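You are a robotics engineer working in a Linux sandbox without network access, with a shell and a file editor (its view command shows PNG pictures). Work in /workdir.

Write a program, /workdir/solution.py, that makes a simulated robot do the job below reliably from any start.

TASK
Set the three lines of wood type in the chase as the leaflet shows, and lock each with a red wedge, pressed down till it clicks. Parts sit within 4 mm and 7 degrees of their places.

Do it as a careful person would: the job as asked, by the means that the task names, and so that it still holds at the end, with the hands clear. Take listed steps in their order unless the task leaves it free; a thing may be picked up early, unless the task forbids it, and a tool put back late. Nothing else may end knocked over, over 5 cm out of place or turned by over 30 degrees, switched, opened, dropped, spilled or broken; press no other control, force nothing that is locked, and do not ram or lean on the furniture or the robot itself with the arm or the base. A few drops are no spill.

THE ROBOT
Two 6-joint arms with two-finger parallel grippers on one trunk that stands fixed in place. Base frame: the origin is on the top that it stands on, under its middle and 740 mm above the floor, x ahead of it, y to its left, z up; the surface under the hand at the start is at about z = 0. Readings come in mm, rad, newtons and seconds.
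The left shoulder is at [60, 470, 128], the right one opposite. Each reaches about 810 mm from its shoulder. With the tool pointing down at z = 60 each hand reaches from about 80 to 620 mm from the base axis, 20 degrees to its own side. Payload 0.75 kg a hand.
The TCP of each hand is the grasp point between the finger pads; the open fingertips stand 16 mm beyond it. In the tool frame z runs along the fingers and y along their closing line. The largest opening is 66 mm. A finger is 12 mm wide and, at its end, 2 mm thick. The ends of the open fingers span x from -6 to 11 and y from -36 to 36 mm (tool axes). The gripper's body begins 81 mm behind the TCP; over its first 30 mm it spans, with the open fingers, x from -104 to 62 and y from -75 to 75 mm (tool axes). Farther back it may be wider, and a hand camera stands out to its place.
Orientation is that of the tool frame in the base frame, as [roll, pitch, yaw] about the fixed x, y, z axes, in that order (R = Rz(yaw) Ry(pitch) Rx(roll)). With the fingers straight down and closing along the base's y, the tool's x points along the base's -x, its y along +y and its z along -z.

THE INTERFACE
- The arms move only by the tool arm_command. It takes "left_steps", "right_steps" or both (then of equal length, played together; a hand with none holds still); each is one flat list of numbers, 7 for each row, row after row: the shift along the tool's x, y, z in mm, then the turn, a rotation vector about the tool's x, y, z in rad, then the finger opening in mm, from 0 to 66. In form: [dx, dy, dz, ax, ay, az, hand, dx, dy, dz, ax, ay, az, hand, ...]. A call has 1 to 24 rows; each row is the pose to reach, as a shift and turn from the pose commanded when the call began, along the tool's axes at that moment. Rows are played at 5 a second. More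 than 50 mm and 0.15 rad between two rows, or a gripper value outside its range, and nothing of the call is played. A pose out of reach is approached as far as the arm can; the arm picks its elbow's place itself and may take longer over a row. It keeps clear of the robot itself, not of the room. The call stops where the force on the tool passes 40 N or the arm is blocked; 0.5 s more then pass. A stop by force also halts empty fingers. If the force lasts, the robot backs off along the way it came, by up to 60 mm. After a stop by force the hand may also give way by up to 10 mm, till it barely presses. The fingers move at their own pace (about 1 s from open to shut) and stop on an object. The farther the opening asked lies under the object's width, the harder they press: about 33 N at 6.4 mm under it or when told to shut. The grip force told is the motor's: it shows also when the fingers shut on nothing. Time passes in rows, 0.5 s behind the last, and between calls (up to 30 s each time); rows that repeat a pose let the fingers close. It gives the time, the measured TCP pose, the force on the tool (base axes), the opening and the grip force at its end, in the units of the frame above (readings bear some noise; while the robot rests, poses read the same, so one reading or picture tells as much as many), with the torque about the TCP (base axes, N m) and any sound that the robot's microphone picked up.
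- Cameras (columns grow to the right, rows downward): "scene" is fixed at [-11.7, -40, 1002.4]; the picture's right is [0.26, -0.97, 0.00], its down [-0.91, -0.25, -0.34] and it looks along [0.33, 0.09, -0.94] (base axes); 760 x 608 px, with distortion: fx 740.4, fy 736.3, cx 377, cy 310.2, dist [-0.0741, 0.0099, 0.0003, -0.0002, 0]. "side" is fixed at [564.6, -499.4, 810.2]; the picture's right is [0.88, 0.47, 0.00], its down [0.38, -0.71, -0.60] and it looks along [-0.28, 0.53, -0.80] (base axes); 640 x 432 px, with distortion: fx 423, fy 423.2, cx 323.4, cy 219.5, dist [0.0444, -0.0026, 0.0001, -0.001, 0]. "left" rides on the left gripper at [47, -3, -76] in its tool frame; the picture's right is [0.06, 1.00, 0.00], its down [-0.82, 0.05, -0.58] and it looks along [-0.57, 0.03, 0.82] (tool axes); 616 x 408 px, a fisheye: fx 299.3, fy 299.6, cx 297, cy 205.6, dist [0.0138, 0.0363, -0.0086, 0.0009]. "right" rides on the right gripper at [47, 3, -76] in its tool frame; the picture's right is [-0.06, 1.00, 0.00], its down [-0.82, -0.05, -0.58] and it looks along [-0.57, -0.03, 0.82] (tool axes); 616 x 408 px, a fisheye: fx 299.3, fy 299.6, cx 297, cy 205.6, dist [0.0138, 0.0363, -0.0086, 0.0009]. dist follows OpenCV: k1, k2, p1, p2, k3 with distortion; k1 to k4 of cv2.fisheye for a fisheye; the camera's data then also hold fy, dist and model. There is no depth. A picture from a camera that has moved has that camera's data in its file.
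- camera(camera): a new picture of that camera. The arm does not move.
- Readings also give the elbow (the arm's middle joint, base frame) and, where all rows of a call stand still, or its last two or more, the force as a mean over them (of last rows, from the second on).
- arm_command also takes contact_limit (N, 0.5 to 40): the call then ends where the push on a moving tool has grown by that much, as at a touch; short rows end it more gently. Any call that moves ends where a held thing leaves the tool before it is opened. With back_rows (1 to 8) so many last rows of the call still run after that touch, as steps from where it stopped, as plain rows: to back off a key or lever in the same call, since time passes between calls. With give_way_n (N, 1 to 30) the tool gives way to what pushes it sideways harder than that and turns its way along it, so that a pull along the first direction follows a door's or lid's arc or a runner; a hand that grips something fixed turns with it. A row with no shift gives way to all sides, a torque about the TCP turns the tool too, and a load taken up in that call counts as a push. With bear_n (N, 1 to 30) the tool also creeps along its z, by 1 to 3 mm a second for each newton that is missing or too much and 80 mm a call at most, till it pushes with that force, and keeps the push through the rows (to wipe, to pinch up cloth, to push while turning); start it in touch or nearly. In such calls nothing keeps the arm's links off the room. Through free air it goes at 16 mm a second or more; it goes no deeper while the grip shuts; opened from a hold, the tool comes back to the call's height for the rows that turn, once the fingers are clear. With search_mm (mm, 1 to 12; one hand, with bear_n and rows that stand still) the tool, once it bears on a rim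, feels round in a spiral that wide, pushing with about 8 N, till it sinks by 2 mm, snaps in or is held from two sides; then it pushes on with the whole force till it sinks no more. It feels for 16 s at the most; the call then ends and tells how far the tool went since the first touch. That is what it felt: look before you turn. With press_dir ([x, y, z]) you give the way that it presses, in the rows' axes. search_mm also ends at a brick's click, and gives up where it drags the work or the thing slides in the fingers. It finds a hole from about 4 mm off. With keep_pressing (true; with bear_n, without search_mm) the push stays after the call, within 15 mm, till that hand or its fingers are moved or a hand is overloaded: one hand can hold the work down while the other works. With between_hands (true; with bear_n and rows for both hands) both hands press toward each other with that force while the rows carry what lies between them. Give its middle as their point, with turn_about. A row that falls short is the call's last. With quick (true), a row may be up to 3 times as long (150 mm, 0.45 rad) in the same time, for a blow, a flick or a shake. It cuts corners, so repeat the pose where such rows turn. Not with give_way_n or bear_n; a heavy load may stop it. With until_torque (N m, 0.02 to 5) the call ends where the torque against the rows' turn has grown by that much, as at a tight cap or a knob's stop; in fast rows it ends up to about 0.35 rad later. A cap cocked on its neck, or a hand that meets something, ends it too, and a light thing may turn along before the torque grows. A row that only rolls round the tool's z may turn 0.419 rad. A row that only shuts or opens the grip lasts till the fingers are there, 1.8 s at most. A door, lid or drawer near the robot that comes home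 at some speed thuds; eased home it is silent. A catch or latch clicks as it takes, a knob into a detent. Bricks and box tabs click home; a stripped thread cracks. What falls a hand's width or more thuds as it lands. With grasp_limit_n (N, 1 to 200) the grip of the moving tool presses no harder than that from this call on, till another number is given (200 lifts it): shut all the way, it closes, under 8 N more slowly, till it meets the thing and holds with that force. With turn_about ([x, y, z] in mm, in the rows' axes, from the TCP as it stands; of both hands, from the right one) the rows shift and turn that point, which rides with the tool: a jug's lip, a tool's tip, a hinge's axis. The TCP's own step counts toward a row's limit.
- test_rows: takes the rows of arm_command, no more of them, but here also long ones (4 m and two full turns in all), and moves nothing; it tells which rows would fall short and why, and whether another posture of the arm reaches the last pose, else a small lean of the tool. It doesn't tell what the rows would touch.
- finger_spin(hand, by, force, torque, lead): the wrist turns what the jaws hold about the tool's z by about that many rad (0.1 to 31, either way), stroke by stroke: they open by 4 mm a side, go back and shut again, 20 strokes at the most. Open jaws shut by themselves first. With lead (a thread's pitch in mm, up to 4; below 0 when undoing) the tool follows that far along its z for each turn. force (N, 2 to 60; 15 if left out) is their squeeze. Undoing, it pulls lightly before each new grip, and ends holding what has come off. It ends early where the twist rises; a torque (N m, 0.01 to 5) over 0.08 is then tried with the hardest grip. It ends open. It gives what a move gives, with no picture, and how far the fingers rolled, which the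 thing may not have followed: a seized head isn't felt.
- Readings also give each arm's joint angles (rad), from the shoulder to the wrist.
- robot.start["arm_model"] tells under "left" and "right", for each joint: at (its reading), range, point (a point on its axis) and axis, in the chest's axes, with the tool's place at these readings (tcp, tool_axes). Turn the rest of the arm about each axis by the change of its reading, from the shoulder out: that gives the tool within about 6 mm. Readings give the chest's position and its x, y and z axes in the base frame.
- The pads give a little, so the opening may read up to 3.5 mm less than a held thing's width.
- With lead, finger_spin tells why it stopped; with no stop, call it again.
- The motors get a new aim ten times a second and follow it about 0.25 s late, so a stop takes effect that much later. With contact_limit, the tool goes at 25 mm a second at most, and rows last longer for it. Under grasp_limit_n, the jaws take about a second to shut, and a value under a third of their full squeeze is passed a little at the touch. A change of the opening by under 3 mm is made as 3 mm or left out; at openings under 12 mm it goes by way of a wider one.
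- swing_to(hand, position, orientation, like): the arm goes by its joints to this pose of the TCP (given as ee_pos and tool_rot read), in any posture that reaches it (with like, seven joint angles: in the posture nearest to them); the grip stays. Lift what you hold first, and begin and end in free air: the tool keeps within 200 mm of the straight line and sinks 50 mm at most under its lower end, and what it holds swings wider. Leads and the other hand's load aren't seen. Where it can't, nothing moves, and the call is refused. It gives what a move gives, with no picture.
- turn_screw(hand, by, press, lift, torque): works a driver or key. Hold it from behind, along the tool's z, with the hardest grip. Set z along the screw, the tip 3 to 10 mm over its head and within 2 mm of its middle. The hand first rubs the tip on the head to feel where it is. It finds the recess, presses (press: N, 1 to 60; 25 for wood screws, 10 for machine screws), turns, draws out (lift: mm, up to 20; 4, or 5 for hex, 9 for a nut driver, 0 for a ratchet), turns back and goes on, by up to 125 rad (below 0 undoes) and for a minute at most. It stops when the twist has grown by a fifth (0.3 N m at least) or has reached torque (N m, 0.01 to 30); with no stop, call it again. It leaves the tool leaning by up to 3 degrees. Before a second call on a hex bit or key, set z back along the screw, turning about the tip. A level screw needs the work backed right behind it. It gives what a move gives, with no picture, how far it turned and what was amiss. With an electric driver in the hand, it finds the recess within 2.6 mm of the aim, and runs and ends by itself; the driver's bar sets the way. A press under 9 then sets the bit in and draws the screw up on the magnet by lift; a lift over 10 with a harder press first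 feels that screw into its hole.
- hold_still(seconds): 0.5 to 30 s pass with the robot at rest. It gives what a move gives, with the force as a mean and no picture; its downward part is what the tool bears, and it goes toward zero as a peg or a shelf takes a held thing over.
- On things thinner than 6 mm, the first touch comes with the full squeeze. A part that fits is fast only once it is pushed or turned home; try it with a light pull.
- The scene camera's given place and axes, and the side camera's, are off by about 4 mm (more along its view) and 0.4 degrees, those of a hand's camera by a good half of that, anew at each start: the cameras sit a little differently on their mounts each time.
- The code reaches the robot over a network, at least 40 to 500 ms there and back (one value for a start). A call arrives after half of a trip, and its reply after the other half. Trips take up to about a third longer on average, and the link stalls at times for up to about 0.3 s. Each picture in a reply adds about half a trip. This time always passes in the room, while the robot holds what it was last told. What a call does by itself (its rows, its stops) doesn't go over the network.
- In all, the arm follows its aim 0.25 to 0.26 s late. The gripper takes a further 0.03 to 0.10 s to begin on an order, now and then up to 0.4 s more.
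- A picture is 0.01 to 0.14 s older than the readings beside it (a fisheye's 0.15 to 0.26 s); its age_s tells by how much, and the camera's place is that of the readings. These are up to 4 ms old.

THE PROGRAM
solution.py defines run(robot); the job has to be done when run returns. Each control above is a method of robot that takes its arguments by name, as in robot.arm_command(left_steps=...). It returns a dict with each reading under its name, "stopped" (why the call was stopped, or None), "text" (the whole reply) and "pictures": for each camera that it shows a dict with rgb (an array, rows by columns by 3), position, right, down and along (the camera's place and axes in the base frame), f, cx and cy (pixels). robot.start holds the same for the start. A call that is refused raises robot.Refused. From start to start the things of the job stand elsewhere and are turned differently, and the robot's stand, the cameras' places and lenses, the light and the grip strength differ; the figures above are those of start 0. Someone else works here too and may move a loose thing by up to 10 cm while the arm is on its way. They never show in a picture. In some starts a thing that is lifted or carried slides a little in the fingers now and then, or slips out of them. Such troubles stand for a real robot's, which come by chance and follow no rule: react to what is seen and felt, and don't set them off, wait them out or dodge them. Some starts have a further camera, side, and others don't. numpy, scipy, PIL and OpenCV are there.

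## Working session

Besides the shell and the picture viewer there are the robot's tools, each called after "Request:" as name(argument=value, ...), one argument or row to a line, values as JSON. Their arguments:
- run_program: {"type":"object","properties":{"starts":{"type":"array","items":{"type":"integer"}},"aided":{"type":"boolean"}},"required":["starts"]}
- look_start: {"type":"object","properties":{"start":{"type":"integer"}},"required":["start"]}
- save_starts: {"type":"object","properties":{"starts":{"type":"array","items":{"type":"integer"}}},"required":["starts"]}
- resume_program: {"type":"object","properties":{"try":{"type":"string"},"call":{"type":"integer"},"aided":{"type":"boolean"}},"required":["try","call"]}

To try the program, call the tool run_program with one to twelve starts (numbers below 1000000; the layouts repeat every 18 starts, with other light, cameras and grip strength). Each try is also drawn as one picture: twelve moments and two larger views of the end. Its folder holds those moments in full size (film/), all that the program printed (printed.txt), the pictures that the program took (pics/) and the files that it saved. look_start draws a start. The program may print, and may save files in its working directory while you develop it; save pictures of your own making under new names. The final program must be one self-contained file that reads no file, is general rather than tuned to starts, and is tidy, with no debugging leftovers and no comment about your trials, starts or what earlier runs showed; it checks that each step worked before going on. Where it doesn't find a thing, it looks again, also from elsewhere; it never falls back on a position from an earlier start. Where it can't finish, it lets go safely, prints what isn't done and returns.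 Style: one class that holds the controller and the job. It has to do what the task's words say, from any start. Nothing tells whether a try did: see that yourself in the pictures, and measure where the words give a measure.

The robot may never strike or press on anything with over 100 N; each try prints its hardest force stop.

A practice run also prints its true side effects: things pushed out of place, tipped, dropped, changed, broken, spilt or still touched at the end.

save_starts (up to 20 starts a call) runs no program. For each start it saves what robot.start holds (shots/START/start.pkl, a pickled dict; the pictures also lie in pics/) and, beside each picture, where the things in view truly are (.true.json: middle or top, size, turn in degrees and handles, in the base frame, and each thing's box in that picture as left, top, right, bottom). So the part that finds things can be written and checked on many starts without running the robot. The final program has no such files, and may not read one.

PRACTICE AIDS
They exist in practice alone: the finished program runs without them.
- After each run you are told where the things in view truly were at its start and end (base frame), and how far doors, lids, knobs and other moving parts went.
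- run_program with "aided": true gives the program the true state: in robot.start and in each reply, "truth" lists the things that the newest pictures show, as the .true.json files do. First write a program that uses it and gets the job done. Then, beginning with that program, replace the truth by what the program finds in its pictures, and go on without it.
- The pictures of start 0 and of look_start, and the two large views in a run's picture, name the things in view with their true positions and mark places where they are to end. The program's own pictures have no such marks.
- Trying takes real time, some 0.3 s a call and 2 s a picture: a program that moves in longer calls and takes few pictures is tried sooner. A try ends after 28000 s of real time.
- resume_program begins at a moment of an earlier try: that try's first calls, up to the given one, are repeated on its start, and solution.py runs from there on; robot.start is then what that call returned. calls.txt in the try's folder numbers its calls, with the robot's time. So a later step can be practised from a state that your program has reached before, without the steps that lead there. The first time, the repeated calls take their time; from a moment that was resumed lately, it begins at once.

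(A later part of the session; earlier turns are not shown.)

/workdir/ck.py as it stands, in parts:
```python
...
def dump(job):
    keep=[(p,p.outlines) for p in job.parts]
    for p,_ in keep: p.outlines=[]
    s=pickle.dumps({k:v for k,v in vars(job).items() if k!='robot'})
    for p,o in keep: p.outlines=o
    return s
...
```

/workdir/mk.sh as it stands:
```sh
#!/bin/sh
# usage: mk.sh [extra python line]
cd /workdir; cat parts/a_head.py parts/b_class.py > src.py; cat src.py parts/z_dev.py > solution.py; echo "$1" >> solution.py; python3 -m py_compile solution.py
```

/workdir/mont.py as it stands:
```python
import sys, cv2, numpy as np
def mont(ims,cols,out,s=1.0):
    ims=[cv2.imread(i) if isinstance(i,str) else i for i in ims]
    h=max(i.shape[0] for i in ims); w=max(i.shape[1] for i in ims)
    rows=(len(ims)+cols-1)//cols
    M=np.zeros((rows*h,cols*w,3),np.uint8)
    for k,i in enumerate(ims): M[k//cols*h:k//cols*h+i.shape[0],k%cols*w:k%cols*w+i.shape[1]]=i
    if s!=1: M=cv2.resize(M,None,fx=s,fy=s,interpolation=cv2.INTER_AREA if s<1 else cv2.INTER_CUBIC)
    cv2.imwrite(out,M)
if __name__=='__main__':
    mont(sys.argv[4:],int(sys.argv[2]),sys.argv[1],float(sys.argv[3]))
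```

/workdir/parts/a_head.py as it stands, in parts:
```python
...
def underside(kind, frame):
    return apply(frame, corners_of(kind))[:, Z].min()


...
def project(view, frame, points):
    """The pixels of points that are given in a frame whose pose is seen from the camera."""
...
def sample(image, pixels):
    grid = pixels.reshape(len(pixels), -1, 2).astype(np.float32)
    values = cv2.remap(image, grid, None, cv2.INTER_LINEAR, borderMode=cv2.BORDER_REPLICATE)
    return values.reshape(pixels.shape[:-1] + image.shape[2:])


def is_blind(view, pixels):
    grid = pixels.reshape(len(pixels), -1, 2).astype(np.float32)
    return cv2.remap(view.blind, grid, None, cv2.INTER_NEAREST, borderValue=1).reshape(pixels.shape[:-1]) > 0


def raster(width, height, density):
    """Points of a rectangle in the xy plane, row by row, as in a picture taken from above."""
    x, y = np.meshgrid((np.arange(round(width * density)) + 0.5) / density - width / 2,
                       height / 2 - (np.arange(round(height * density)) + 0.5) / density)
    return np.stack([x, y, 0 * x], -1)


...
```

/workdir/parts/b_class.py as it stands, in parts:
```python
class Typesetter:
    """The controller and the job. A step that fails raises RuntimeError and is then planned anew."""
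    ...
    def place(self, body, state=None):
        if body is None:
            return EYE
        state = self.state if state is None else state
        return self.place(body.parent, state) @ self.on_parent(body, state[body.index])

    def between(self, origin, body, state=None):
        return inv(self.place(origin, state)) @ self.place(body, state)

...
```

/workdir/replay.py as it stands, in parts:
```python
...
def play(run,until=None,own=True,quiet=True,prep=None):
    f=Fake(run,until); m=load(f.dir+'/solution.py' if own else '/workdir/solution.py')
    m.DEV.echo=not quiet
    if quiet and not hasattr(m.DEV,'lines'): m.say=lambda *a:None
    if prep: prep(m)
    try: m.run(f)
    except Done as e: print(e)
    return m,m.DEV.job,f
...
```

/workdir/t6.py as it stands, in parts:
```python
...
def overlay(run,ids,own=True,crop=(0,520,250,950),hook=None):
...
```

```bash
cd /workdir && cat parts/z_dev.py ed.py dbg.py ck.py replay.py ov.py pics.py; ls runs tmp/ck | head -80
```

```text
# ================================ development wrapper ================================
import pickle as _pk, time as _tm, traceback as _tb
np.set_printoptions(precision=1, suppress=True, linewidth=220)
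DEV = Record(log=[], truth=None, t=0, n=0, job=None, stop_after=99, verbose=True, lines=[], echo=False)
class _Rec:
    def __init__(s, robot):
        s.r = robot; s.start = robot.start; s.Refused = robot.Refused; s.keep('start', {}, robot.start)
    def keep(s, name, k, r):
        c = dict(r); c['pictures'] = {n: {a: b for a, b in p.items() if a != 'rgb'} for n, p in (r.get('pictures') or {}).items()}
        DEV.log.append((name, k, c)); DEV.n = len(DEV.log) - 1
        if r.get('truth'): DEV.truth = r['truth']
        DEV.t = r.get('time', DEV.t)
        if name == 'arm_command':
            DEV.last = r
            extra = [l for l in r['text'].split('\n') if not l.startswith(('left_', 'right_', 'time', 'chest', 'left joints', 'right joints'))]
            if r['stopped'] or extra: say('   !!', r['stopped'], extra)
    def __getattr__(s, name):
        def f(**k):
            r = getattr(s.r, name)(**k); s.keep(name, k, r); return r
        return f
def say(*a):
    DEV.lines.append(' '.join(['[%d %.0fs]' % (DEV.n, DEV.t)] + [str(x) for x in a]))
    if DEV.echo: print(DEV.lines[-1])
def _deg(t): return np.r_[t[:3], np.degrees(t[3:])]
def _wrap(name, before=None, after=None):
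    f = getattr(Typesetter, name)
    def g(self, *a, **k):
        if before: before(self, *a, **k)
        try: r = f(self, *a, **k)
        except RuntimeError as e:
            if not getattr(e, 'told', 0): say('   XX', name, e); e.told = 1
            raise
        if after: after(self, r, *a, **k)
        return r
    setattr(Typesetter, name, g)
def _truth(job):
    if not DEV.truth: return
    ch = [t for t in DEV.truth if 'chase' in t['name']]
    if not ch: return
    G = flat(*ch[0]['centre'][:2], 0, np.radians(ch[0]['yaw'])) @ inv(job.place(job.chase)); out = []
    for p in job.parts:
        F = G @ job.place(p); ts = [t for t in DEV.truth if (' %s ' % p.kind.lower()) in ' ' + t['name'] and norm(F[:3, 3] - t['centre']) < 25]
        out.append('%s%s%s' % (p.kind, (np.r_[F[:3, 3] - ts[0]['centre'], (np.degrees(heading(F)) - ts[0]['yaw'] + 90) % 180 - 90]) if ts else '@' + str(F[:3, 3].round()), '%d%s' % (p.seen, 'L' * p.levelled)))
    say('map', ' '.join(out))
def _after_move(self, r, arm, *goals, **k):
    if DEV.verbose: say('    move', 'T' * k.get('touching', 0), 'err', -self.tip_error(arm, goals[-1]), 'F', np.array(DEV.last[arm.name + '_ft_force']), 'w', arm.width)
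def _before_look(self, arm, **k):
    DEV.pre = (self.place(arm.tool), self.between(arm.tool, self.chase), self.between(arm.tool, arm.held) if arm.held else None)
def _after_look(self, view, arm, **k):
    if not DEV.verbose: return
    d = _deg(twist_of(DEV.pre[1] @ self.between(self.chase, arm.tool)))
    say('    look', arm.name[0], 'chase' * self.chase.sighted, ''.join(p.kind[0] for p in self.parts if p.sighted), 'miss:' + ''.join(p.kind[0] for p in self.parts if getattr(p, 'expected', 0) and not p.sighted), 'dtool', d,
        ('hand', _deg(twist_of(inv(DEV.pre[2]) @ self.between(arm.tool, arm.held)))) if arm.held else '')
def _after_insert(self, r, arm, slot, goal):
    o = inv(slot.frame) @ self.between(self.chase, slot.part)
    if o[0, 0] < 0: o = o @ spin(Z, np.pi)
    say('  placed', slot.kind, _deg(twist_of(o)), slot.part.sighted, 'chase', self.place(self.chase)[:2, 3], round(np.degrees(heading(self.place(self.chase))), 1))
def _before_fill(self, slot):
    if sum(s.done for s in self.slots) >= DEV.stop_after: raise RuntimeError('dev stop')
    say('FILL', slot.line, slot.kind)
def _lean(F): return round(np.degrees(np.arccos(min(1, -F[2, 2]))))
_wrap('move', after=_after_move); _wrap('look', _before_look, _after_look); _wrap('insert', after=_after_insert)
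_wrap('fill', _before_fill); _wrap('advance'); _wrap('survey', after=lambda s, r, *a, **k: _truth(s))
_wrap('swing', after=lambda s, r, arm, goal, *a: DEV.verbose and say('    travel', arm.name[0], goal[:3, 3].round(), 'err', -s.tip_error(arm, goal)))
_wrap('pick', lambda s, arm, part, grip: say('  pick', arm.name, part.kind, s.place(part)[:3, 3].round(), 'up %.1f' % s.place(part)[2, 2], 'lean', _lean(s.place(part) @ grip)),
      lambda s, r, arm, part, grip: say('  held w', arm.width, _deg(twist_of(inv(grip) @ s.between(part, arm.tool)))))
_wrap('put_down', lambda s, arm, goal: say('  put_down', goal[:3, 3].round(), 'up %.1f' % goal[2, 2], 'lean', _lean(s.tool_for(arm, goal))))
_wrap('search', lambda s, kind: say('  search', kind))
_wrap('forget', lambda s, p: p.seen > 1 and say('   forget', p.kind, s.place(p)[:3, 3].round()))
_wrap('inspect', after=lambda s, r, w: say('  inspected', s.place(w)[:3, 3], 'z', s.place(w)[:3, 2], len(w.outlines)))
_wrap('calibrate', after=lambda s, r, arm: say('calibrated', arm.name, 'fingers', arm.finger_looks, 'mount', s.state[arm.camera.index][:3], 'off', s.state[arm.links.index][:6] * 1e3))
def run(robot):
    t0 = _tm.process_time()
    try:
        if 'RESUME' in globals():
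            import base64, zlib
            DEV.job = Typesetter.__new__(Typesetter); vars(DEV.job).update(_pk.loads(zlib.decompress(base64.b64decode(RESUME)))); DEV.job.robot = _Rec(robot); DEV.job.prepare = lambda: None
            if 'patch' in globals(): patch(DEV.job)
        else: DEV.job = Typesetter(_Rec(robot))
        DEV.job.run()
    except Exception:
        print(_tb.format_exc())
    if DEV.job and DEV.job.chase: _truth(DEV.job)
    say('END done', sum(s.done for s in DEV.job.slots), 'cpu %.0f' % (_tm.process_time() - t0))
    print(DEV.lines[-1], 'troubles', sum(' XX ' in l for l in DEV.lines))
    if type(robot).__name__ not in ('Fake', 'F'): _pk.dump(DEV.log, open('log.pkl', 'wb')); open('dev.txt', 'w').write('\n'.join(DEV.lines) + '\n')
def rep(path,*pairs):
    s=open(path).read()
    for a,b in zip(pairs[::2],pairs[1::2]):
        assert s.count(a)==1,(s.count(a),a); s=s.replace(a,b)
    open(path,'w').write(s)
A='/workdir/parts/a_head.py'; B='/workdir/parts/b_class.py'; D='/workdir/parts/z_dev.py'
def fn(path,name,new):
    """replace a function or method by name"""
    import re
    L=open(path).read().split('\n'); i=next(k for k,l in enumerate(L) if re.match(r'\s*def %s\('%name,l)); ind=len(L[i])-len(L[i].lstrip()); j=i+1
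    while j<len(L) and (not L[j].strip() or len(L[j])-len(L[j].lstrip())>ind): j+=1
    while not L[j-1].strip(): j-=1
    if L[i-1].strip().startswith('@'): i-=1
    L[i:j]=new.strip('\n').split('\n') if new.strip() else []
    if not new.strip():
        while i<len(L) and not L[i].strip(): del L[i]
    open(path,'w').write('\n'.join(L))
import pickle,glob,numpy as np,cv2
from replay import Fake,load,Done
def restore(run,n,path='/workdir/solution.py'):
    m=load(path); f=Fake(run); f.i=n; job=m.Typesetter.__new__(m.Typesetter); vars(job).update(pickle.load(open(f'/workdir/tmp/ck/{run}_{n}.pkl','rb'))); job.robot=m._Rec(f); m.DEV.log=[0]*(n+1); m.DEV.n=n; m.DEV.job=job; m.DEV.echo=True; m.DEV.last=f.L[n-1][2]
    return m,job,f
"""python3 ck.py RUN : replays with the run's own code, saving the job's state before each advance (tmp/ck/RUN_n.pkl) and overlays of all looks (tmp/ov/RUN_n.jpg)"""
import sys,os,pickle,copy,cv2,numpy as np
from replay import play
from t6 import draw
os.makedirs('tmp/ck',exist_ok=True); os.makedirs('tmp/ov',exist_ok=True)
def dump(job):
    keep=[(p,p.outlines) for p in job.parts]
    for p,_ in keep: p.outlines=[]
    s=pickle.dumps({k:v for k,v in vars(job).items() if k!='robot'})
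    for p,o in keep: p.outlines=o
    return s
def main(run):
    def prep(m):
        f=m.Typesetter.advance
        def g(self,slot):
            open(f'tmp/ck/{run}_{m.DEV.n}.pkl','wb').write(dump(self)); return f(self,slot)
        m.Typesetter.advance=g
        h=m.Typesetter.look
        def look(self,arm,**k):
            v=h(self,arm,**k); im=draw(m,self,arm,self.robot.r.get(m.DEV.n)['pictures'][arm.name]); cv2.imwrite(f'tmp/ov/{run}_{m.DEV.n}.jpg',im); return v
        m.Typesetter.look=look
    play(run,None,True,True,prep)
if __name__=='__main__': main(sys.argv[1])
"""python3 replay.py RUN [own] : replays a logged run through solution.py (own: the run's own copy)"""
import sys, pickle, glob, cv2, numpy as np, importlib.util
class Done(BaseException): pass
def picfiles(d):
    lines=[l.split() for l in open(d+'/calls.txt') if l[0].isdigit()]; off=len(lines)-len(pickle.load(open(d+'/log.pkl','rb')))+1
    calls=[int(l[0])-off for l in lines if l[-1]=='camera' and int(l[0])>off]
    fs=sorted((f for f in glob.glob(d+'/pics/*.png') if '/000_' not in f),key=lambda f:int(f.split('/')[-1].split('_')[0]))
    return dict(zip(calls[::-1],fs[::-1]))
class Fake:
    replay=1
    class Refused(Exception): pass
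    def __init__(s,run,until=None):
        s.dir=glob.glob(f'/workdir/runs/{run}*')[0]; s.L=pickle.load(open(s.dir+'/log.pkl','rb')); s.i=0; s.files=picfiles(s.dir); s.start=s.get(0); s.until=until
    def get(s,i):
        r=dict(s.L[i][2]); r['pictures']={n:dict(p,rgb=cv2.imread(s.files[i] if i else f'{s.dir}/pics/000_{n}.png' if glob.glob(f'{s.dir}/pics/000_{n}.png') else min(s.files.values()))[...,::-1].copy()) for n,p in r['pictures'].items()}
        return r
    def __getattr__(s,name):
        def f(**k):
            s.i+=1
            if s.i>=len(s.L) or (s.until and s.i>s.until): raise Done('end')
            if s.L[s.i][0]!=name or set(k)!=set(s.L[s.i][1]): raise Done(f'diverged at {s.i}: {name} vs {s.L[s.i][0]}')
            return s.get(s.i)
        return f
def load(path):
    sp=importlib.util.spec_from_file_location('sol',path); m=importlib.util.module_from_spec(sp); sp.loader.exec_module(m); return m
def play(run,until=None,own=True,quiet=True,prep=None):
    f=Fake(run,until); m=load(f.dir+'/solution.py' if own else '/workdir/solution.py')
    m.DEV.echo=not quiet
    if quiet and not hasattr(m.DEV,'lines'): m.say=lambda *a:None
    if prep: prep(m)
    try: m.run(f)
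    except Done as e: print(e)
    return m,m.DEV.job,f
if __name__=='__main__':
    play(sys.argv[1],own=len(sys.argv)>2,quiet=False)
"""python3 ov.py RUN [c] ids|a-b : montage of overlays (c: crop to the middle)"""
import sys,glob,cv2
from mont import mont
run=sys.argv[1]; a=sys.argv[2:]; crop=a[0]=='c'; a=a[crop:]
have=sorted(int(f.split('_')[-1][:-4]) for f in glob.glob(f'tmp/ov/{run}_*.jpg'))
ids=[i for i in have if int(a[0].split('-')[0])<=i<=int(a[0].split('-')[1])] if '-' in a[0] else [int(x) for x in a]
ims=[]
for i in ids:
    im=cv2.imread(f'tmp/ov/{run}_{i}.jpg'); im=im[80:500,350:850].copy() if crop else cv2.resize(im[:640],None,fx=.7,fy=.7,interpolation=cv2.INTER_AREA); cv2.putText(im,str(i),(5,20),0,.7,(0,255,255),2); ims.append(im)
mont(ims,min(4 if crop else 2,len(ims)),'tmp/a.png'); print(ids)
import sys,glob
from replay import picfiles
from mont import mont
d=glob.glob(f'/workdir/runs/{sys.argv[1]}*')[0]; F=picfiles(d); a=sys.argv[2:]
ids=[i for i in F if int(a[0].split('-')[0])<=i<=int(a[0].split('-')[1])] if '-' in a[0] else [int(x) for x in a]
import cv2
ims=[]
for i in ids:
    im=cv2.imread(F[i]); im=im[:300] if 'scene' not in F[i] else im; cv2.putText(im,str(i),(5,20),0,.7,(0,255,255),2); ims.append(im)
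mont(ims,min(3,len(ims)),'/workdir/tmp/a.png'); print(ids)
runs:
002_start1
003_start0
004_start1
004_start2
005_start0
005_start3
005_start4
005_start9
006_start3
007_start2
007_start3
008_start2
008_start3
009_start2
010_start2

tmp/ck:
008_start2_102.pkl
008_start2_120.pkl
008_start2_141.pkl
008_start2_160.pkl
008_start2_177.pkl
008_start2_195.pkl
008_start2_212.pkl
008_start2_229.pkl
008_start2_245.pkl
008_start2_261.pkl
008_start2_278.pkl
008_start2_297.pkl
008_start2_313.pkl
008_start2_332.pkl
008_start2_350.pkl
008_start2_355.pkl
008_start2_69.pkl
008_start2_86.pkl
008_start3_102.pkl
008_start3_105.pkl
008_start3_121.pkl
008_start3_138.pkl
008_start3_157.pkl
008_start3_175.pkl
008_start3_189.pkl
008_start3_207.pkl
008_start3_225.pkl
008_start3_243.pkl
008_start3_259.pkl
008_start3_275.pkl
008_start3_293.pkl
008_start3_315.pkl
008_start3_332.pkl
008_start3_350.pkl
008_start3_366.pkl
008_start3_370.pkl
008_start3_71.pkl
008_start3_87.pkl
```

View /workdir/start0/pics/000_scene.png

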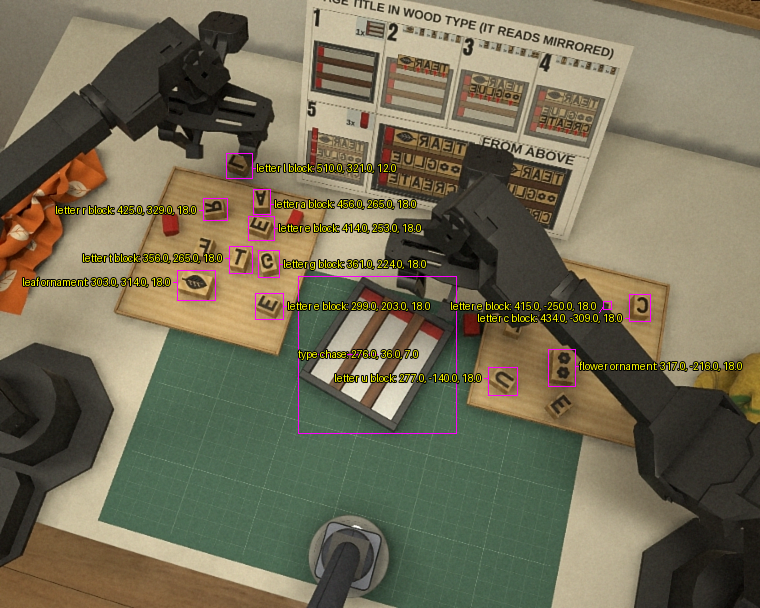

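```bash
cd /workdir && cat gd2.py; sed -n '/FILL 1 wedge/,$p' runs/008_start2/dev.txt | cut -c1-220 | head -60; echo; sed -n '/FILL 1 wedge/,$p' runs/009_start2/dev.txt | cut -c1-220 | head -70
```

```text
import pickle,numpy as np
from scipy.optimize import minimize
np.set_printoptions(precision=1,suppress=True,linewidth=200)
P=pickle.load(open('tmp/guard.pkl','rb')); T=np.array([p[0] for p in P]); bad=np.array([p[1] for p in P])>0; sh=np.array([p[2] for p in P])
q=np.array([p[4] for p in P]); side=np.array([1 if p[3]=='left' else -1 for p in P])
E=np.c_[60+305.94*np.sin(q[:,1])*np.cos(q[:,0]),470*side+305.94*np.sin(q[:,1])*np.sin(q[:,0]),128+305.94*np.cos(q[:,1])]; Wr=T[:,:3,3]-200*T[:,:3,2]
seg=Wr[:,None]+np.linspace(0,1,11)[:,None]*(E-Wr)[:,None]
def parts(p):
    S=p[4:].reshape(-1,3); C=np.c_[S[:,0],0*S[:,0],S[:,1]]; W=np.einsum('nij,kj->nki',T[:,:3,:3],C)+T[:,None,:3,3]
    return np.c_[np.hypot(W[...,0]-p[0],W[...,1]-p[1])-S[:,2],(np.hypot(seg[...,0]-p[0],seg[...,1]-p[1])-p[2]-p[3]*np.linspace(0,1,11)).min(1)]
clear=lambda p:parts(p).min(1)
def loss(p): c=clear(p); return np.logaddexp(0,np.where(bad,c,-c)/2).sum()
p=np.r_[30,0,130,0, 0,-110,140, -70,-110,100, 0,0,90]
for _ in range(3): p=minimize(loss,p,method='BFGS',options=dict(maxiter=300)).x
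c=clear(p); print(p[:4],'\n',p[4:].reshape(-1,3),loss(p),np.bincount(parts(p)[bad].argmin(1))); print('bad',np.sort(c[bad])[-12:],'ok',np.sort(c[~bad])[:12])
for i in np.where(bad&(c>9))[0][:10]: print(P[i][3],T[i,:3,3],T[i,:3,2],T[i,:3,0],c[i].round(),sh[i])
[350 721s] FILL 1 wedge
[352 729s]     travel r [ 246. -203.   76.] err [-0.1 -0.5 -0.3]
[353 729s]     look r  wP miss: dtool [ 0.2 -0.1 -0.3  0.1  0.1  0. ] 
[354 734s]     travel r [ 239. -163.   80.] err [-0.8  0.2 -0.5]
[355 734s]     look r chase wE miss: dtool [-0.  -7.5 -2.9 -0.9  0.2 -0.3] 
[355 734s]   inspected [ 275.6 -178.5   15.4] z [ 0.7 -0.7  0. ] 2
[355 734s]    XX advance no arm can take the wedge to its place
[355 734s]    XX advance no arm can take the wedge to its place
[355 734s]    XX advance no arm can take the wedge to its place
[355 734s]    XX advance no arm can take the wedge to its place
[355 734s]    XX advance no arm can take the wedge to its place
[355 734s]    XX advance no arm can take the wedge to its place
[355 734s]    XX advance no arm can take the wedge to its place
[355 734s]    XX advance no arm can take the wedge to its place
[355 734s]    XX fill the wedge of line 1 could not be set: no arm can take the wedge to its place
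[356 752s]     travel r [ 200. -430.  250.] err [ 0.3 -2.  -3. ]
[356 752s] map wedge@[ 271. -185.   15.]22 R[ 0.4 -1.  -1.  -0.1]16 P@[ 341. -140.   17.]16L E@[364.  -9.  17.]9 U[-0.  -0.2 -0.7 -0. ]18 T[ 0.5 -0.6 -0.7  0.1]14 flower[ 0.1 -0.3 -0.9 -0.1]17 A[ 0.  -0.8 -0.9 -0.1]27 E[
[356 752s] END done 16 cpu 87

[0 721s] FILL 1 wedge
[2 728s]     travel r [ 246. -203.   76.] err [ 0.  -0.1 -0.1]
[3 728s]     look r  wP miss: dtool [ 0.2 -0.7 -0.3  0.5  0.3 -0.1] 
[4 734s]     travel r [ 240. -163.   80.] err [-1.2 -0.1 -0.3]
[5 734s]     look r  wE miss: dtool [-0.6 -2.7 -1.5 -0.5  0.2 -0.3] 
[5 734s]   inspected [ 275.3 -179.2   14.7] z [ 0.7 -0.7  0. ] 2
[5 734s]   pick right wedge [ 275. -179.   15.] up 0.0 lean 40
[6 740s]     travel r [ 284. -188.   56.] err [-0.5  0.5 -0.6]
[7 740s]     look r chase wE miss: dtool [ 1.1  2.4  1.6 -0.1 -0.3  0.3] 
[8 743s]     move  err [-0.2 -1.3 -0. ] F [1.6 0.7 2.6] w 41.8
[9 744s]   held w 28.8 [ 0.2 -0.   0.3 -0.   0.4  0. ]
[9 744s]   put_down [170. -42.  10.] up 1.0 lean 50
[11 751s]    !! None ["right hand out of reach, approached as far as the arm can: row 7 (row 7: the arm would meet the robot's body; short by 18.0 mm and 0.087 rad)"]
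[11 751s]    XX swing the right arm was held up: None
[12 752s]    !! None ["right hand out of reach, approached as far as the arm can: row 1 (row 1: the arm would meet the robot's body; short by 14.0 mm and 0.017 rad)"]
[12 752s]    XX swing the right arm was held up: None
[13 756s]     travel r [ 200. -430.  250.] err [ 1.   2.6 -3.9]
[15 763s]     travel l [316. 234.  78.] err [0.2 0.6 0.3]
[16 763s]     look l  fwTGwE miss: dtool [ 0.1  0.9  0.2 -0.   0.  -0. ] 
[17 769s]     travel l [318. 186.  86.] err [ 0.9  0.  -0.7]
[18 769s]     look l chase RUfAECwLRGEl miss: dtool [ 0.5 -2.  -0.7 -0.  -0.2  0.3] 
[18 769s]   inspected [298.5 197.6  14.3] z [-0.8  0.6  0. ] 2
[18 769s]   pick left wedge [299. 198.  14.] up 0.0 lean 0
[20 782s]     travel l [300. 196.  58.] err [-1.3  1.5 -0.4]
[21 782s]     look l  wF miss: dtool [ 1.5  1.6  1.8 -0.1  0.3  0.2] 
[22 785s]     move  err [-1.3 -0.8  0. ] F [ 1.2 -1.   2.4] w 41.8
[23 787s]   held w 28.8 [ 0.9 -0.   0.3  0.   0.   0. ]
[23 787s]   put_down [194.   2.   8.] up 0.0 lean 0
[25 798s]     travel l [193.   3.  58.] err [ 0.4 -0.6 -1.1]
[26 798s]     look l  AwTRE miss: dtool [ 0.2 -0.2 -0.8 -0.2 -0.   0. ] ('hand', array([-0.3, -0. ,  0.2, -0.2,  3.5,  0.4]))
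[27 800s]     move  err [-0.2 -1.7 -2.2] F [ 0.4 -1.2  1.7] w 28.8
[28 802s]     move T err [-0.4 -1.   5. ] F [-1.3  2.7 15. ] w 28.8
[31 807s]     move  err [-0.1 -1.7 -0.5] F [-0.8  0.8 -4.2] w 37.8
[32 807s]     look l  AwRGE miss: dtool [ 0.1 -0.3 -0.3 -0.1 -0.1  0.1] 
[32 807s]   pick right wedge [195.   2.  14.] up 0.0 lean 40
[35 822s]     travel l [200. 430. 250.] err [ 0.2  1.1 -2.1]
[36 827s]    !! None ['heard: thud']
[36 827s]     travel r [204.  -6.  59.] err [-0.7  0.2 -5.2]
[37 827s]     look r chase wTE miss: dtool [-0.5  0.2  0.1  0.1  0.2 -0. ] ('hand', array([ 13.9,  -3.3,  -2.1, -13.4, -24.6, -32.2]))
[37 827s]    forget wedge [195.   2.  14.]
[37 827s]    XX pick the wedge is not where it was
[38 833s]     travel r [ 200. -430.  250.] err [ 0.4  1.1 -2.8]
[39 839s]     travel l [464. 238.  76.] err [-0.5 -0.3 -2.3]
[40 839s]     look l  Cw miss: dtool [-0.9  0.  -0.1 -0.  -0.  -0.1] 
[41 844s]     travel l [474. 191.  87.] err [ 0.5  1.1 -1.8]
[42 844s]     look l  w miss: dtool [-0.8 -0.1 -0.6 -0.2 -0.1  0.3] 
[42 844s]   inspected [452.  199.1  14.3] z [-0.9  0.5  0. ] 2
[42 844s]   pick left wedge [452. 199.  14.] up 0.0 lean 10
[44 856s]     travel l [452. 199.  59.] err [-1.3  0.2 -1.6]
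[45 856s]     look l  w miss: dtool [ 3.  -0.2  1.  -0.1  0.2  0.4] 
[46 858s]     move  err [ 0.9 -0.6  0.5] F [ 1.1 -0.5  3.2] w 41.8
[47 860s]   held w 28.8 [-0.8  0.   0.6 -0.   0.2 -0. ]
[47 860s]   put_down [190.   2.   8.] up 0.0 lean 10
[48 864s]    !! None ["left hand out of reach, approached as far as the arm can: row 17 (row 17: the arm would meet the robot's body; short by 5.0 mm and 0.0 rad)"]
[48 864s]     travel l [191.   1.  58.] err [ 1.6  2.1 16.4]
[49 864s]     look l chase fACTGwEw miss: dtool [ 0.  -1.1  0.2 -0.1  0.1  0.2] ('hand', array([ -4.2,   1.5,   2.8,  13.6, -22.3,  15.9]))
[50 867s]    !! None ["left hand out of reach, approached as far as the arm can: row 1 (row 1: the arm would meet the robot's body; short by 17.0 mm and 0.035 rad)"]
[50 867s]    XX move the left arm was held up: None
[51 868s]    !! None ["left hand out of reach, approached as far as the arm can: row 1 (row 1: the arm would meet the robot's body; short by 19.0 mm and 0.017 rad)"]
[51 868s]    XX swing the left arm was held up: None
[52 869s]    !! None ["left hand out of reach, approached as far as the arm can: row 1 (row 1: the arm would meet the robot's body; short by 20.0 mm and 0.017 rad)"]
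[52 869s]    XX swing the left arm was held up: None
[53 870s]    !! None ["left hand out of reach, approached as far as the arm can: row 1 (row 1: the arm would meet the robot's body; short by 19.0 mm and 0.017 rad)"]
[53 870s]    XX swing the left arm was held up: None
[53 870s]    XX fill the wedge of line 1 could not be set: the left arm was held up: None
[54 871s]    !! None ["left hand out of reach, approached as far as the arm can: row 1 (row 1: the arm would meet the robot's body; short by 20.0 mm and 0.017 rad)"]
[54 871s]    XX swing the left arm was held up: None
[54 871s] map wedge@[ 204. -433.  221.]24 R[ 0.5 -0.6 -1.2  0.1]17 P@[ 344. -135.   17.]16L E@[364.  -9.  17.]9 U[-0.  -0.2 -0.9 -0. ]19 T[ 0.6 -0.6 -0.8  0.1]14 flower[-0.  -0.2 -1.1  0.1]20 A[-0.1 -0.8 -1.2  0. ]31 E[-
[54 871s] END done 16 cpu 18
```

```bash
cd /workdir && ./mk.sh && python3 pics.py 009_start2 21 26 32 7 37 45 && cat t6.py
```

```text
[21, 26, 32, 7, 37, 45]
import sys,numpy as np,cv2
from replay import play
from mont import mont
def draw(m,job,arm,img):
    view=m.make_view(img); im=np.ascontiguousarray(img['rgb'][...,::-1]); im=cv2.resize(im,None,fx=2,fy=2)
    for p in job.parts:
        F=job.between(arm.camera,p)
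        if F[2,3]<10 or np.linalg.norm(F[:3,3])>330: continue
        C=m.corners_of(p.kind); px=m.project(view,F,C)*2+.5
        for i in range(len(C)):
            for j in range(i):
                if ((abs(C[i]-C[j])>1e-6).sum()==1 and not (p.kind=='wedge' and C[i,0]!=C[j,0] and i%3==1)) or (p.kind=='wedge' and i%3==2 and j==i-1): cv2.line(im,tuple(px[i].round().astype(int)),tuple(px[j].round().astype(int)),(0,255,0) if p.sighted else (0,0,255),1)
        cv2.putText(im,p.kind[:2],tuple(px[0].astype(int)),0,.5,(255,255,0),1)
    E=m.chase_edges(job.between(job.chase,arm.camera)[:3,3])
    for q in m.project(view,job.between(arm.camera,job.chase),E[:,:3])*2+.5: cv2.circle(im,tuple(q.round().astype(int)),1,(255,255,0),-1)
    for q in m.project(view,job.between(arm.camera,arm.tool),m.finger_edges(arm.width)[:,:3])*2+.5: cv2.circle(im,tuple(q.round().astype(int)),1,(0,255,255),-1)
    return im
def overlay(run,ids,own=True,crop=(0,520,250,950),hook=None):
    ims=[]
    def prep(m):
        f=m.Typesetter.look
        def g(self,arm,**k):
            v=f(self,arm,**k)
            if m.DEV.n in ids:
                pic=self.robot.r.get(m.DEV.n)['pictures'][arm.name]
                im=draw(m,self,arm,pic)[crop[0]:crop[1],crop[2]:crop[3]].copy(); cv2.putText(im,str(m.DEV.n),(5,20),0,.7,(0,255,255),2); ims.append(im)
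                if hook: hook(m,self,arm,v)
            return v
        m.Typesetter.look=g
    r=play(run,max(ids),own,True,prep)
    mont(ims,min(3,len(ims)),'/workdir/tmp/a.png'); return r
if __name__=='__main__':
    def hook(m,job,arm,v):
        if arm.held:
            p=arm.held; face=job.between(arm.camera,p)@m.shift(0,0,m.FACE)
            s,_,f=m.search_glyphs(v,face,(p.kind,),8,(-.12,0,.12))[0]; a=m.align_glyph(v,f,p.kind)
            print(m.DEV.n,p.kind,'search',s,m.twist_of(m.inv(face)@f),'align',a.score,'mount',job.state[arm.camera.index][:3],job.between(arm.tool,p)[:3,3])
    overlay(sys.argv[1],[int(a) for a in sys.argv[2:]],hook=hook)
```

View /workdir/tmp/a.png

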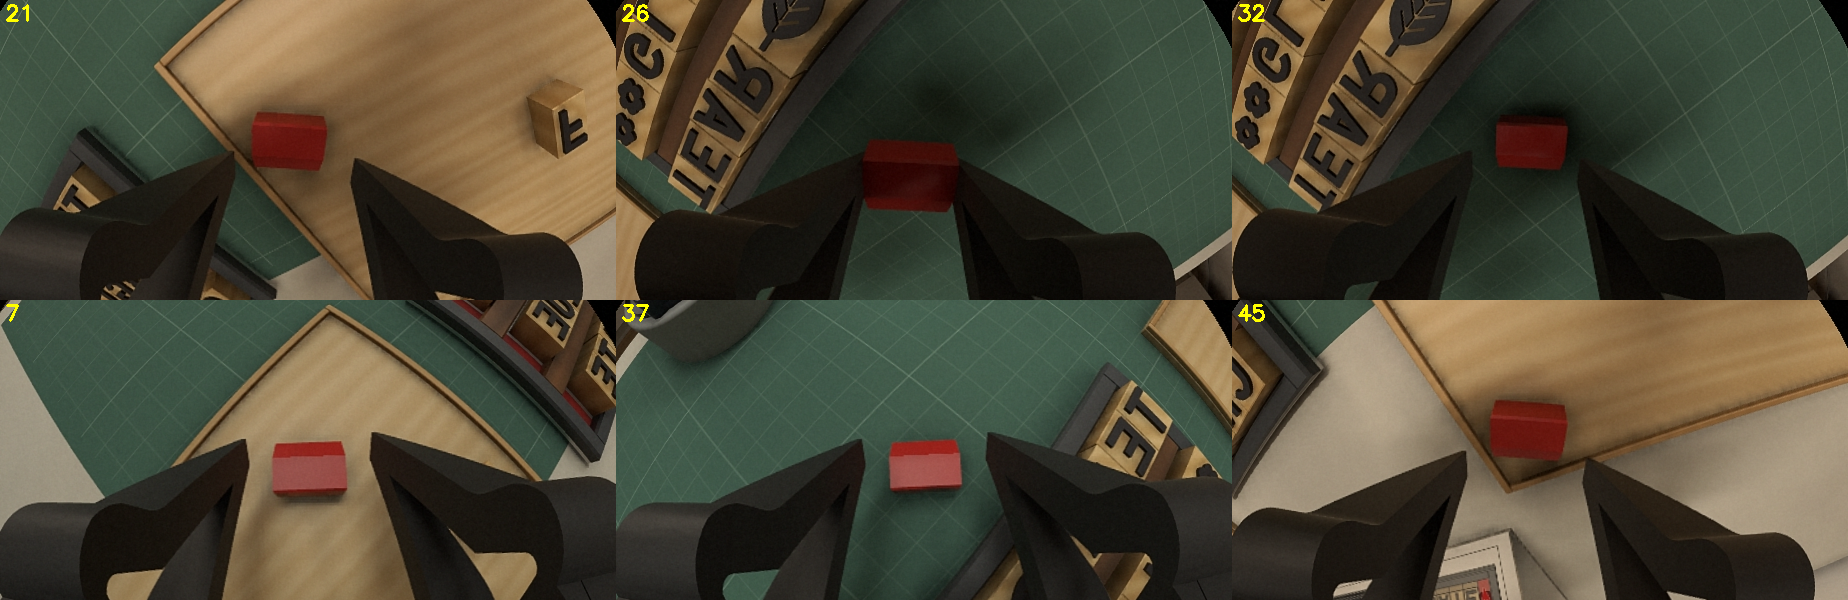

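```bash
cd /workdir && cat > t12.py <<'EOF'
import numpy as np,cv2
from t6 import overlay
np.set_printoptions(precision=2,suppress=True,linewidth=200)
def hook(m,job,arm,v):
    for p in job.parts:
        if p.kind=='wedge' and (p.sighted or p is arm.held):
            F=job.place(p); print(m.DEV.n,'wedge',F[:3,3],'x',F[:3,0],'z',F[:3,2],'under',m.underside('wedge',F),p.levelled,p.sighted,np.sqrt(np.diag(job.cov)[p.index]))
    print('  tool',job.place(arm.tool)[:3,3],'chase z',job.place(job.chase)[2,3], np.sqrt(np.diag(job.cov)[job.chase.index]))
overlay('009_start2',[16,18,21,26,32,37],hook=hook,crop=(130,500,400,850))
EOF
python3 t12.py
```

```text
16 wedge [298.2 198.2  13.1] x [-0.  0. -1.] z [-0.8  0.6  0. ] under 5.195604116452374 False True [8.  8.  3.  0.  0.  0.1]
16 wedge [453.9 200.2  11.4] x [-0.  0. -1.] z [-0.9  0.5  0. ] under 3.492197448286621 False True [8.  8.  3.  0.  0.  0.1]
  tool [316.8 232.9  77.7] chase z 1.9802398364137708e-13 [1.4 1.4 0.  nan nan 0. ]
18 wedge [298.7 196.6  13.7] x [-0.  0. -1.] z [-0.8  0.6  0. ] under 5.823151426074739 False True [2.  2.8 2.8 0.  0.  0. ]
  tool [318.  187.6  86.2] chase z 1.6284237887910104e-13 [1.4 1.4 0.  nan nan 0. ]
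21 wedge [297.7 199.   14. ] x [-0.  0. -1.] z [-0.8  0.6  0. ] under 6.060216133124569 True True [0.2 1.4 1.4 0.  0.  0. ]
  tool [300.5 199.7  55.9] chase z 3.930499547972566e-14 [1.3 1.3 0.  nan nan 0. ]
26 wedge [194.5   2.5  45.9] x [-0.   0.1 -1. ] z [ 0.7 -0.7 -0.1] under 37.24578997243829 True True [0.4 0.1 0.3 0.  0.1 0. ]
  tool [193.6   3.4  57.3] chase z 3.8948748510034243e-14 [1.3 1.3 0.  nan nan 0. ]
32 wedge [195.2   2.1  13.9] x [ 0. -0. -1.] z [ 0.7 -0.7  0. ] under 5.9350803138138595 True True [0.3 1.1 0.3 0.  0.  0. ]
  tool [194.    5.7  58. ] chase z 4.5400180266024894e-14 [0.9 0.9 0.  nan nan 0. ]
37 wedge [191.7   1.4  30.5] x [ 0.  -0.7 -0.7] z [ 0.9 -0.4  0.3] under 14.88273967691445 False True [4.8 0.4 0.7 0.  0.1 0.1]
  tool [203.7  -5.6  53.1] chase z 4.60102991975559e-14 [0.9 0.9 0.  nan nan 0. ]
end/workdir/t12.py:8: RuntimeWarning: invalid value encountered in sqrt
  print('  tool',job.place(arm.tool)[:3,3],'chase z',job.place(job.chase)[2,3], np.sqrt(np.diag(job.cov)[job.chase.index]))
```

View /workdir/tmp/a.png

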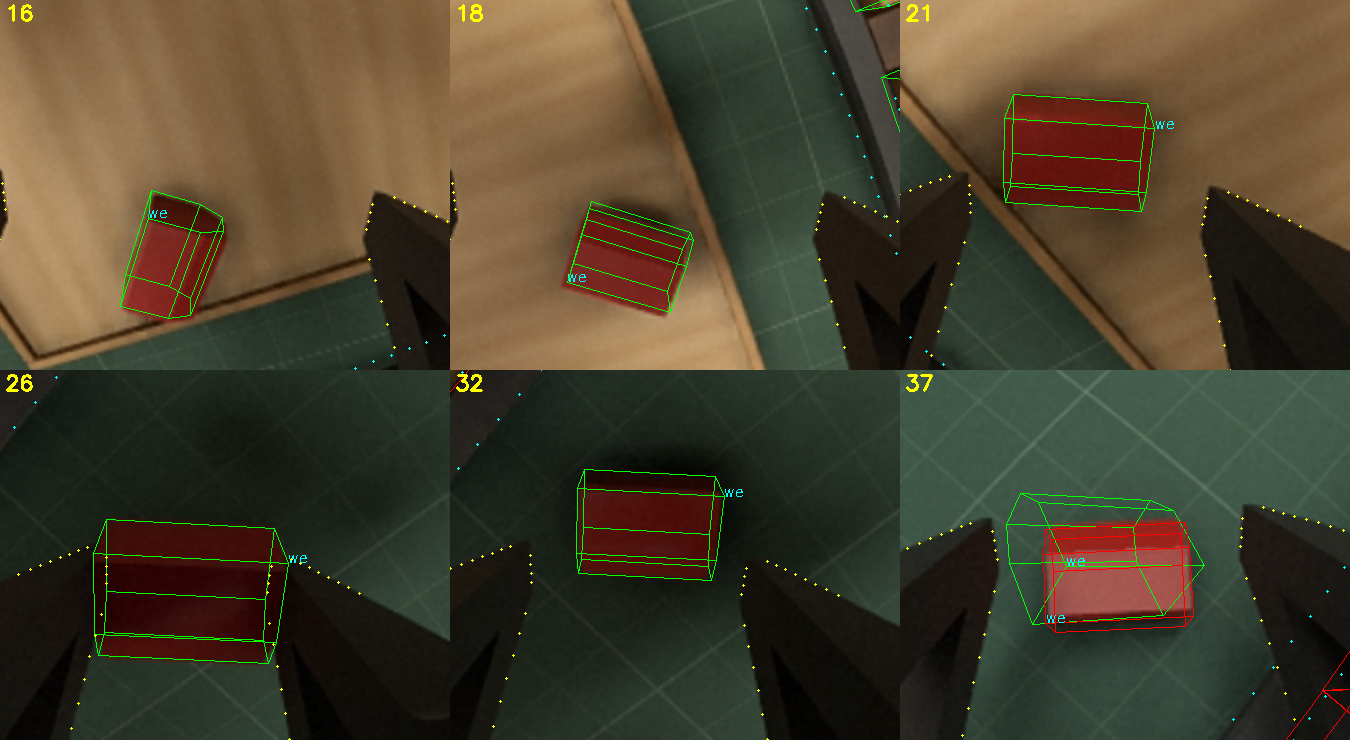

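```bash
cd /workdir && cat > t13.py <<'EOF'
import numpy as np,cv2
from replay import play
from mont import mont
ims=[]
def run(name,ids):
    def prep(m):
        f=m.Typesetter.look
        def g(self,arm,**k):
            v=f(self,arm,**k)
            if m.DEV.n in ids:
                G=m.raster(320,320,2)+(200,0,0); px=m.project(v,m.inv(self.place(arm.camera)),G)
                im=m.sample(v.image,px); gr=im[...,1]; hp=gr/(cv2.GaussianBlur(gr,(0,0),4)+3)-1
                ok=(im[...,1]>1.2*im[...,0])&~m.is_blind(v,px); ok=cv2.erode(ok.astype('uint8'),np.ones((15,15)))>0
                hp=np.clip(hp,-.1,.1)*ok
                # best period/angle
                yy,xx=np.nonzero(ok); val=hp[ok]; X=G[yy,xx,0];Y=G[yy,xx,1]; best=[]
                for a0 in (0,90):
                    r=max(((abs((val*np.exp(2j*np.pi*(X*np.cos(a)+Y*np.sin(a))/p)).sum())/len(val),p,np.degrees(a)) for a in np.radians(a0+np.arange(-4,4.1,.5)) for p in np.arange(9,11.2,.03)))
                    best.append(np.round(r,4))
                print(name,m.DEV.n,'cam z %.1f'%self.place(arm.camera)[2,3],best)
                ims.append(np.uint8(np.clip(128+hp*1200,0,255))[...,None].repeat(3,2))
            return v
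        m.Typesetter.look=g
    play(name,max(ids),True,True,prep)
run('009_start2',[7,26,32,49])
mont(ims,2,'tmp/a.png')
EOF
python3 t13.py
```

```text
009_start2 7 cam z 140.7 [array([ 0. ,  9.9, -1. ]), array([ 0. ,  9.9, 90. ])]
009_start2 26 cam z 134.2 [array([ 0., 10.,  0.]), array([ 0., 10., 90.])]
009_start2 32 cam z 138.4 [array([ 0., 10.,  0.]), array([ 0., 10., 90.])]
009_start2 49 cam z 141.0 [array([ 0., 10.,  0.]), array([ 0., 10., 90.])]
end
```

View /workdir/tmp/a.png

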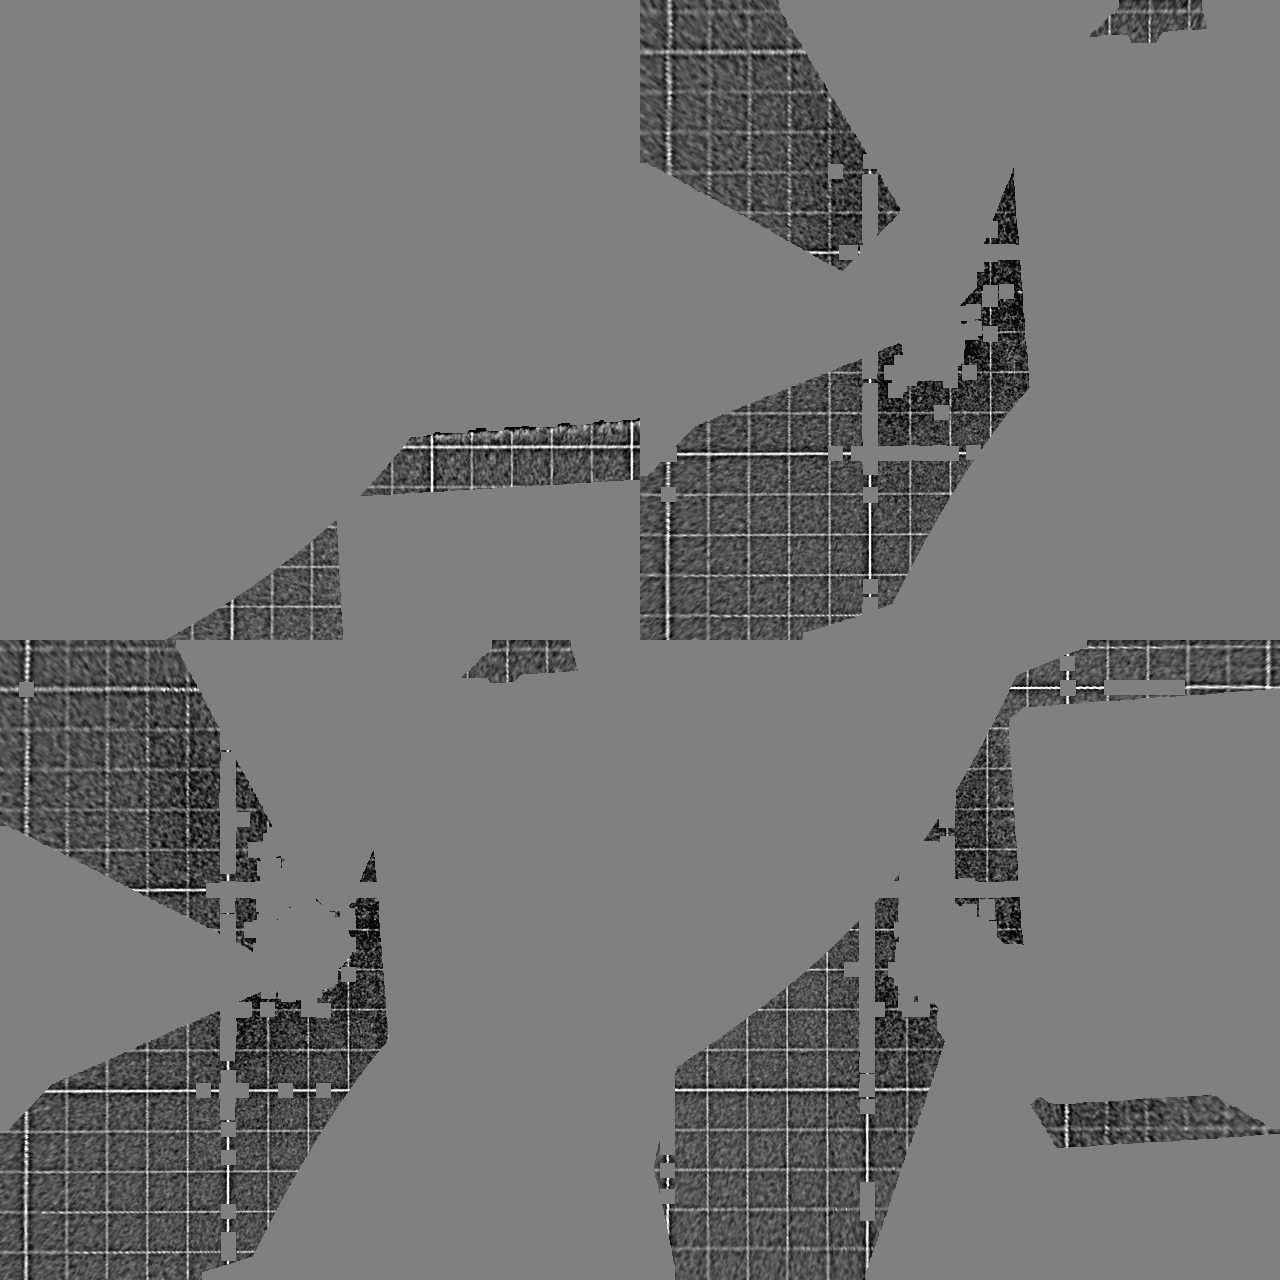

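```bash
cd /workdir && cat > w2.py <<'EOF'
import numpy as np,cv2,pickle,sys
from replay import play
out=[]
def run(name):
    def prep(m):
        f=m.Typesetter.look
        def g(self,arm,**k):
            v=f(self,arm,**k)
            if arm.calibrated:
                for p in self.parts:
                    if p.kind=='wedge' and p.parent is None and p.sighted and np.linalg.norm(self.between(arm.camera,p)[:3,3])<230:
                        out.append(dict(run=name,n=m.DEV.n,id=p.index[0],F=self.place(p),cam=self.place(arm.camera),view={k:(x.astype('uint8') if k=='image' else x) for k,x in vars(v).items() if k!='wood'},tracked=p.tracked))
            return v
        m.Typesetter.look=g
    play(name,None,True,True,prep)
run(sys.argv[1]); pickle.dump(out,open(f'tmp/w_{sys.argv[1]}.pkl','wb')); print(len(out))
EOF
(python3 w2.py 008_start2; python3 w2.py 009_start2) & python3 w2.py 008_start3; wait
```

```text
Stopped: the wedge of line 1 could not be set: no arm can take the wedge to its place
Not done: the wedge of line 1.
Not done: the wedge of line 2.
Not done: the wedge of line 3.
[356 752s] END done 16 cpu 201 troubles 9
7
Stopped: the wedge of line 1 could not be set: the left arm was held up: None
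Traceback (most recent call last):
  File "/workdir/runs/009_start2/solution.py", line 1542, in run
    DEV.job.run()
    ~~~~~~~~~~~^^
  File "/workdir/runs/009_start2/solution.py", line 1453, in run
    self.park(arm)
    ~~~~~~~~~^^^^^
  File "/workdir/runs/009_start2/solution.py", line 1015, in park
    self.swing(arm, shift(200, 430 * arm.side, 250) @ spin(Y, np.pi), None if arm.held else WIDE)
    ~~~~~~~~~~^^^^^^^^^^^^^^^^^^^^^^^^^^^^^^^^^^^^^^^^^^^^^^^^^^^^^^^^^^^^^^^^^^^^^^^^^^^^^^^^^^^
  File "/workdir/runs/009_start2/solution.py", line 1491, in g
    try: r = f(self, *a, **k)
             ~^^^^^^^^^^^^^^^
  File "/workdir/runs/009_start2/solution.py", line 1012, in swing
    self.drive(arm, rise + list(arc(bow)[1:]) + self.straight(arm, (above[1], goal), 7))
    ~~~~~~~~~~^^^^^^^^^^^^^^^^^^^^^^^^^^^^^^^^^^^^^^^^^^^^^^^^^^^^^^^^^^^^^^^^^^^^^^^^^^
  File "/workdir/runs/009_start2/solution.py", line 950, in drive
    raise RuntimeError(f"the {arm.name} arm was held up: {reply['stopped']}")
RuntimeError: the left arm was held up: None

[54 871s] END done 16 cpu 26 troubles 9
12
Stopped: the wedge of line 1 could not be set: no arm can take the wedge to its place
Not done: the wedge of line 1.
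Not done: the wedge of line 2.
Not done: the wedge of line 3.
[372 838s] END done 16 cpu 236 troubles 10
17
```

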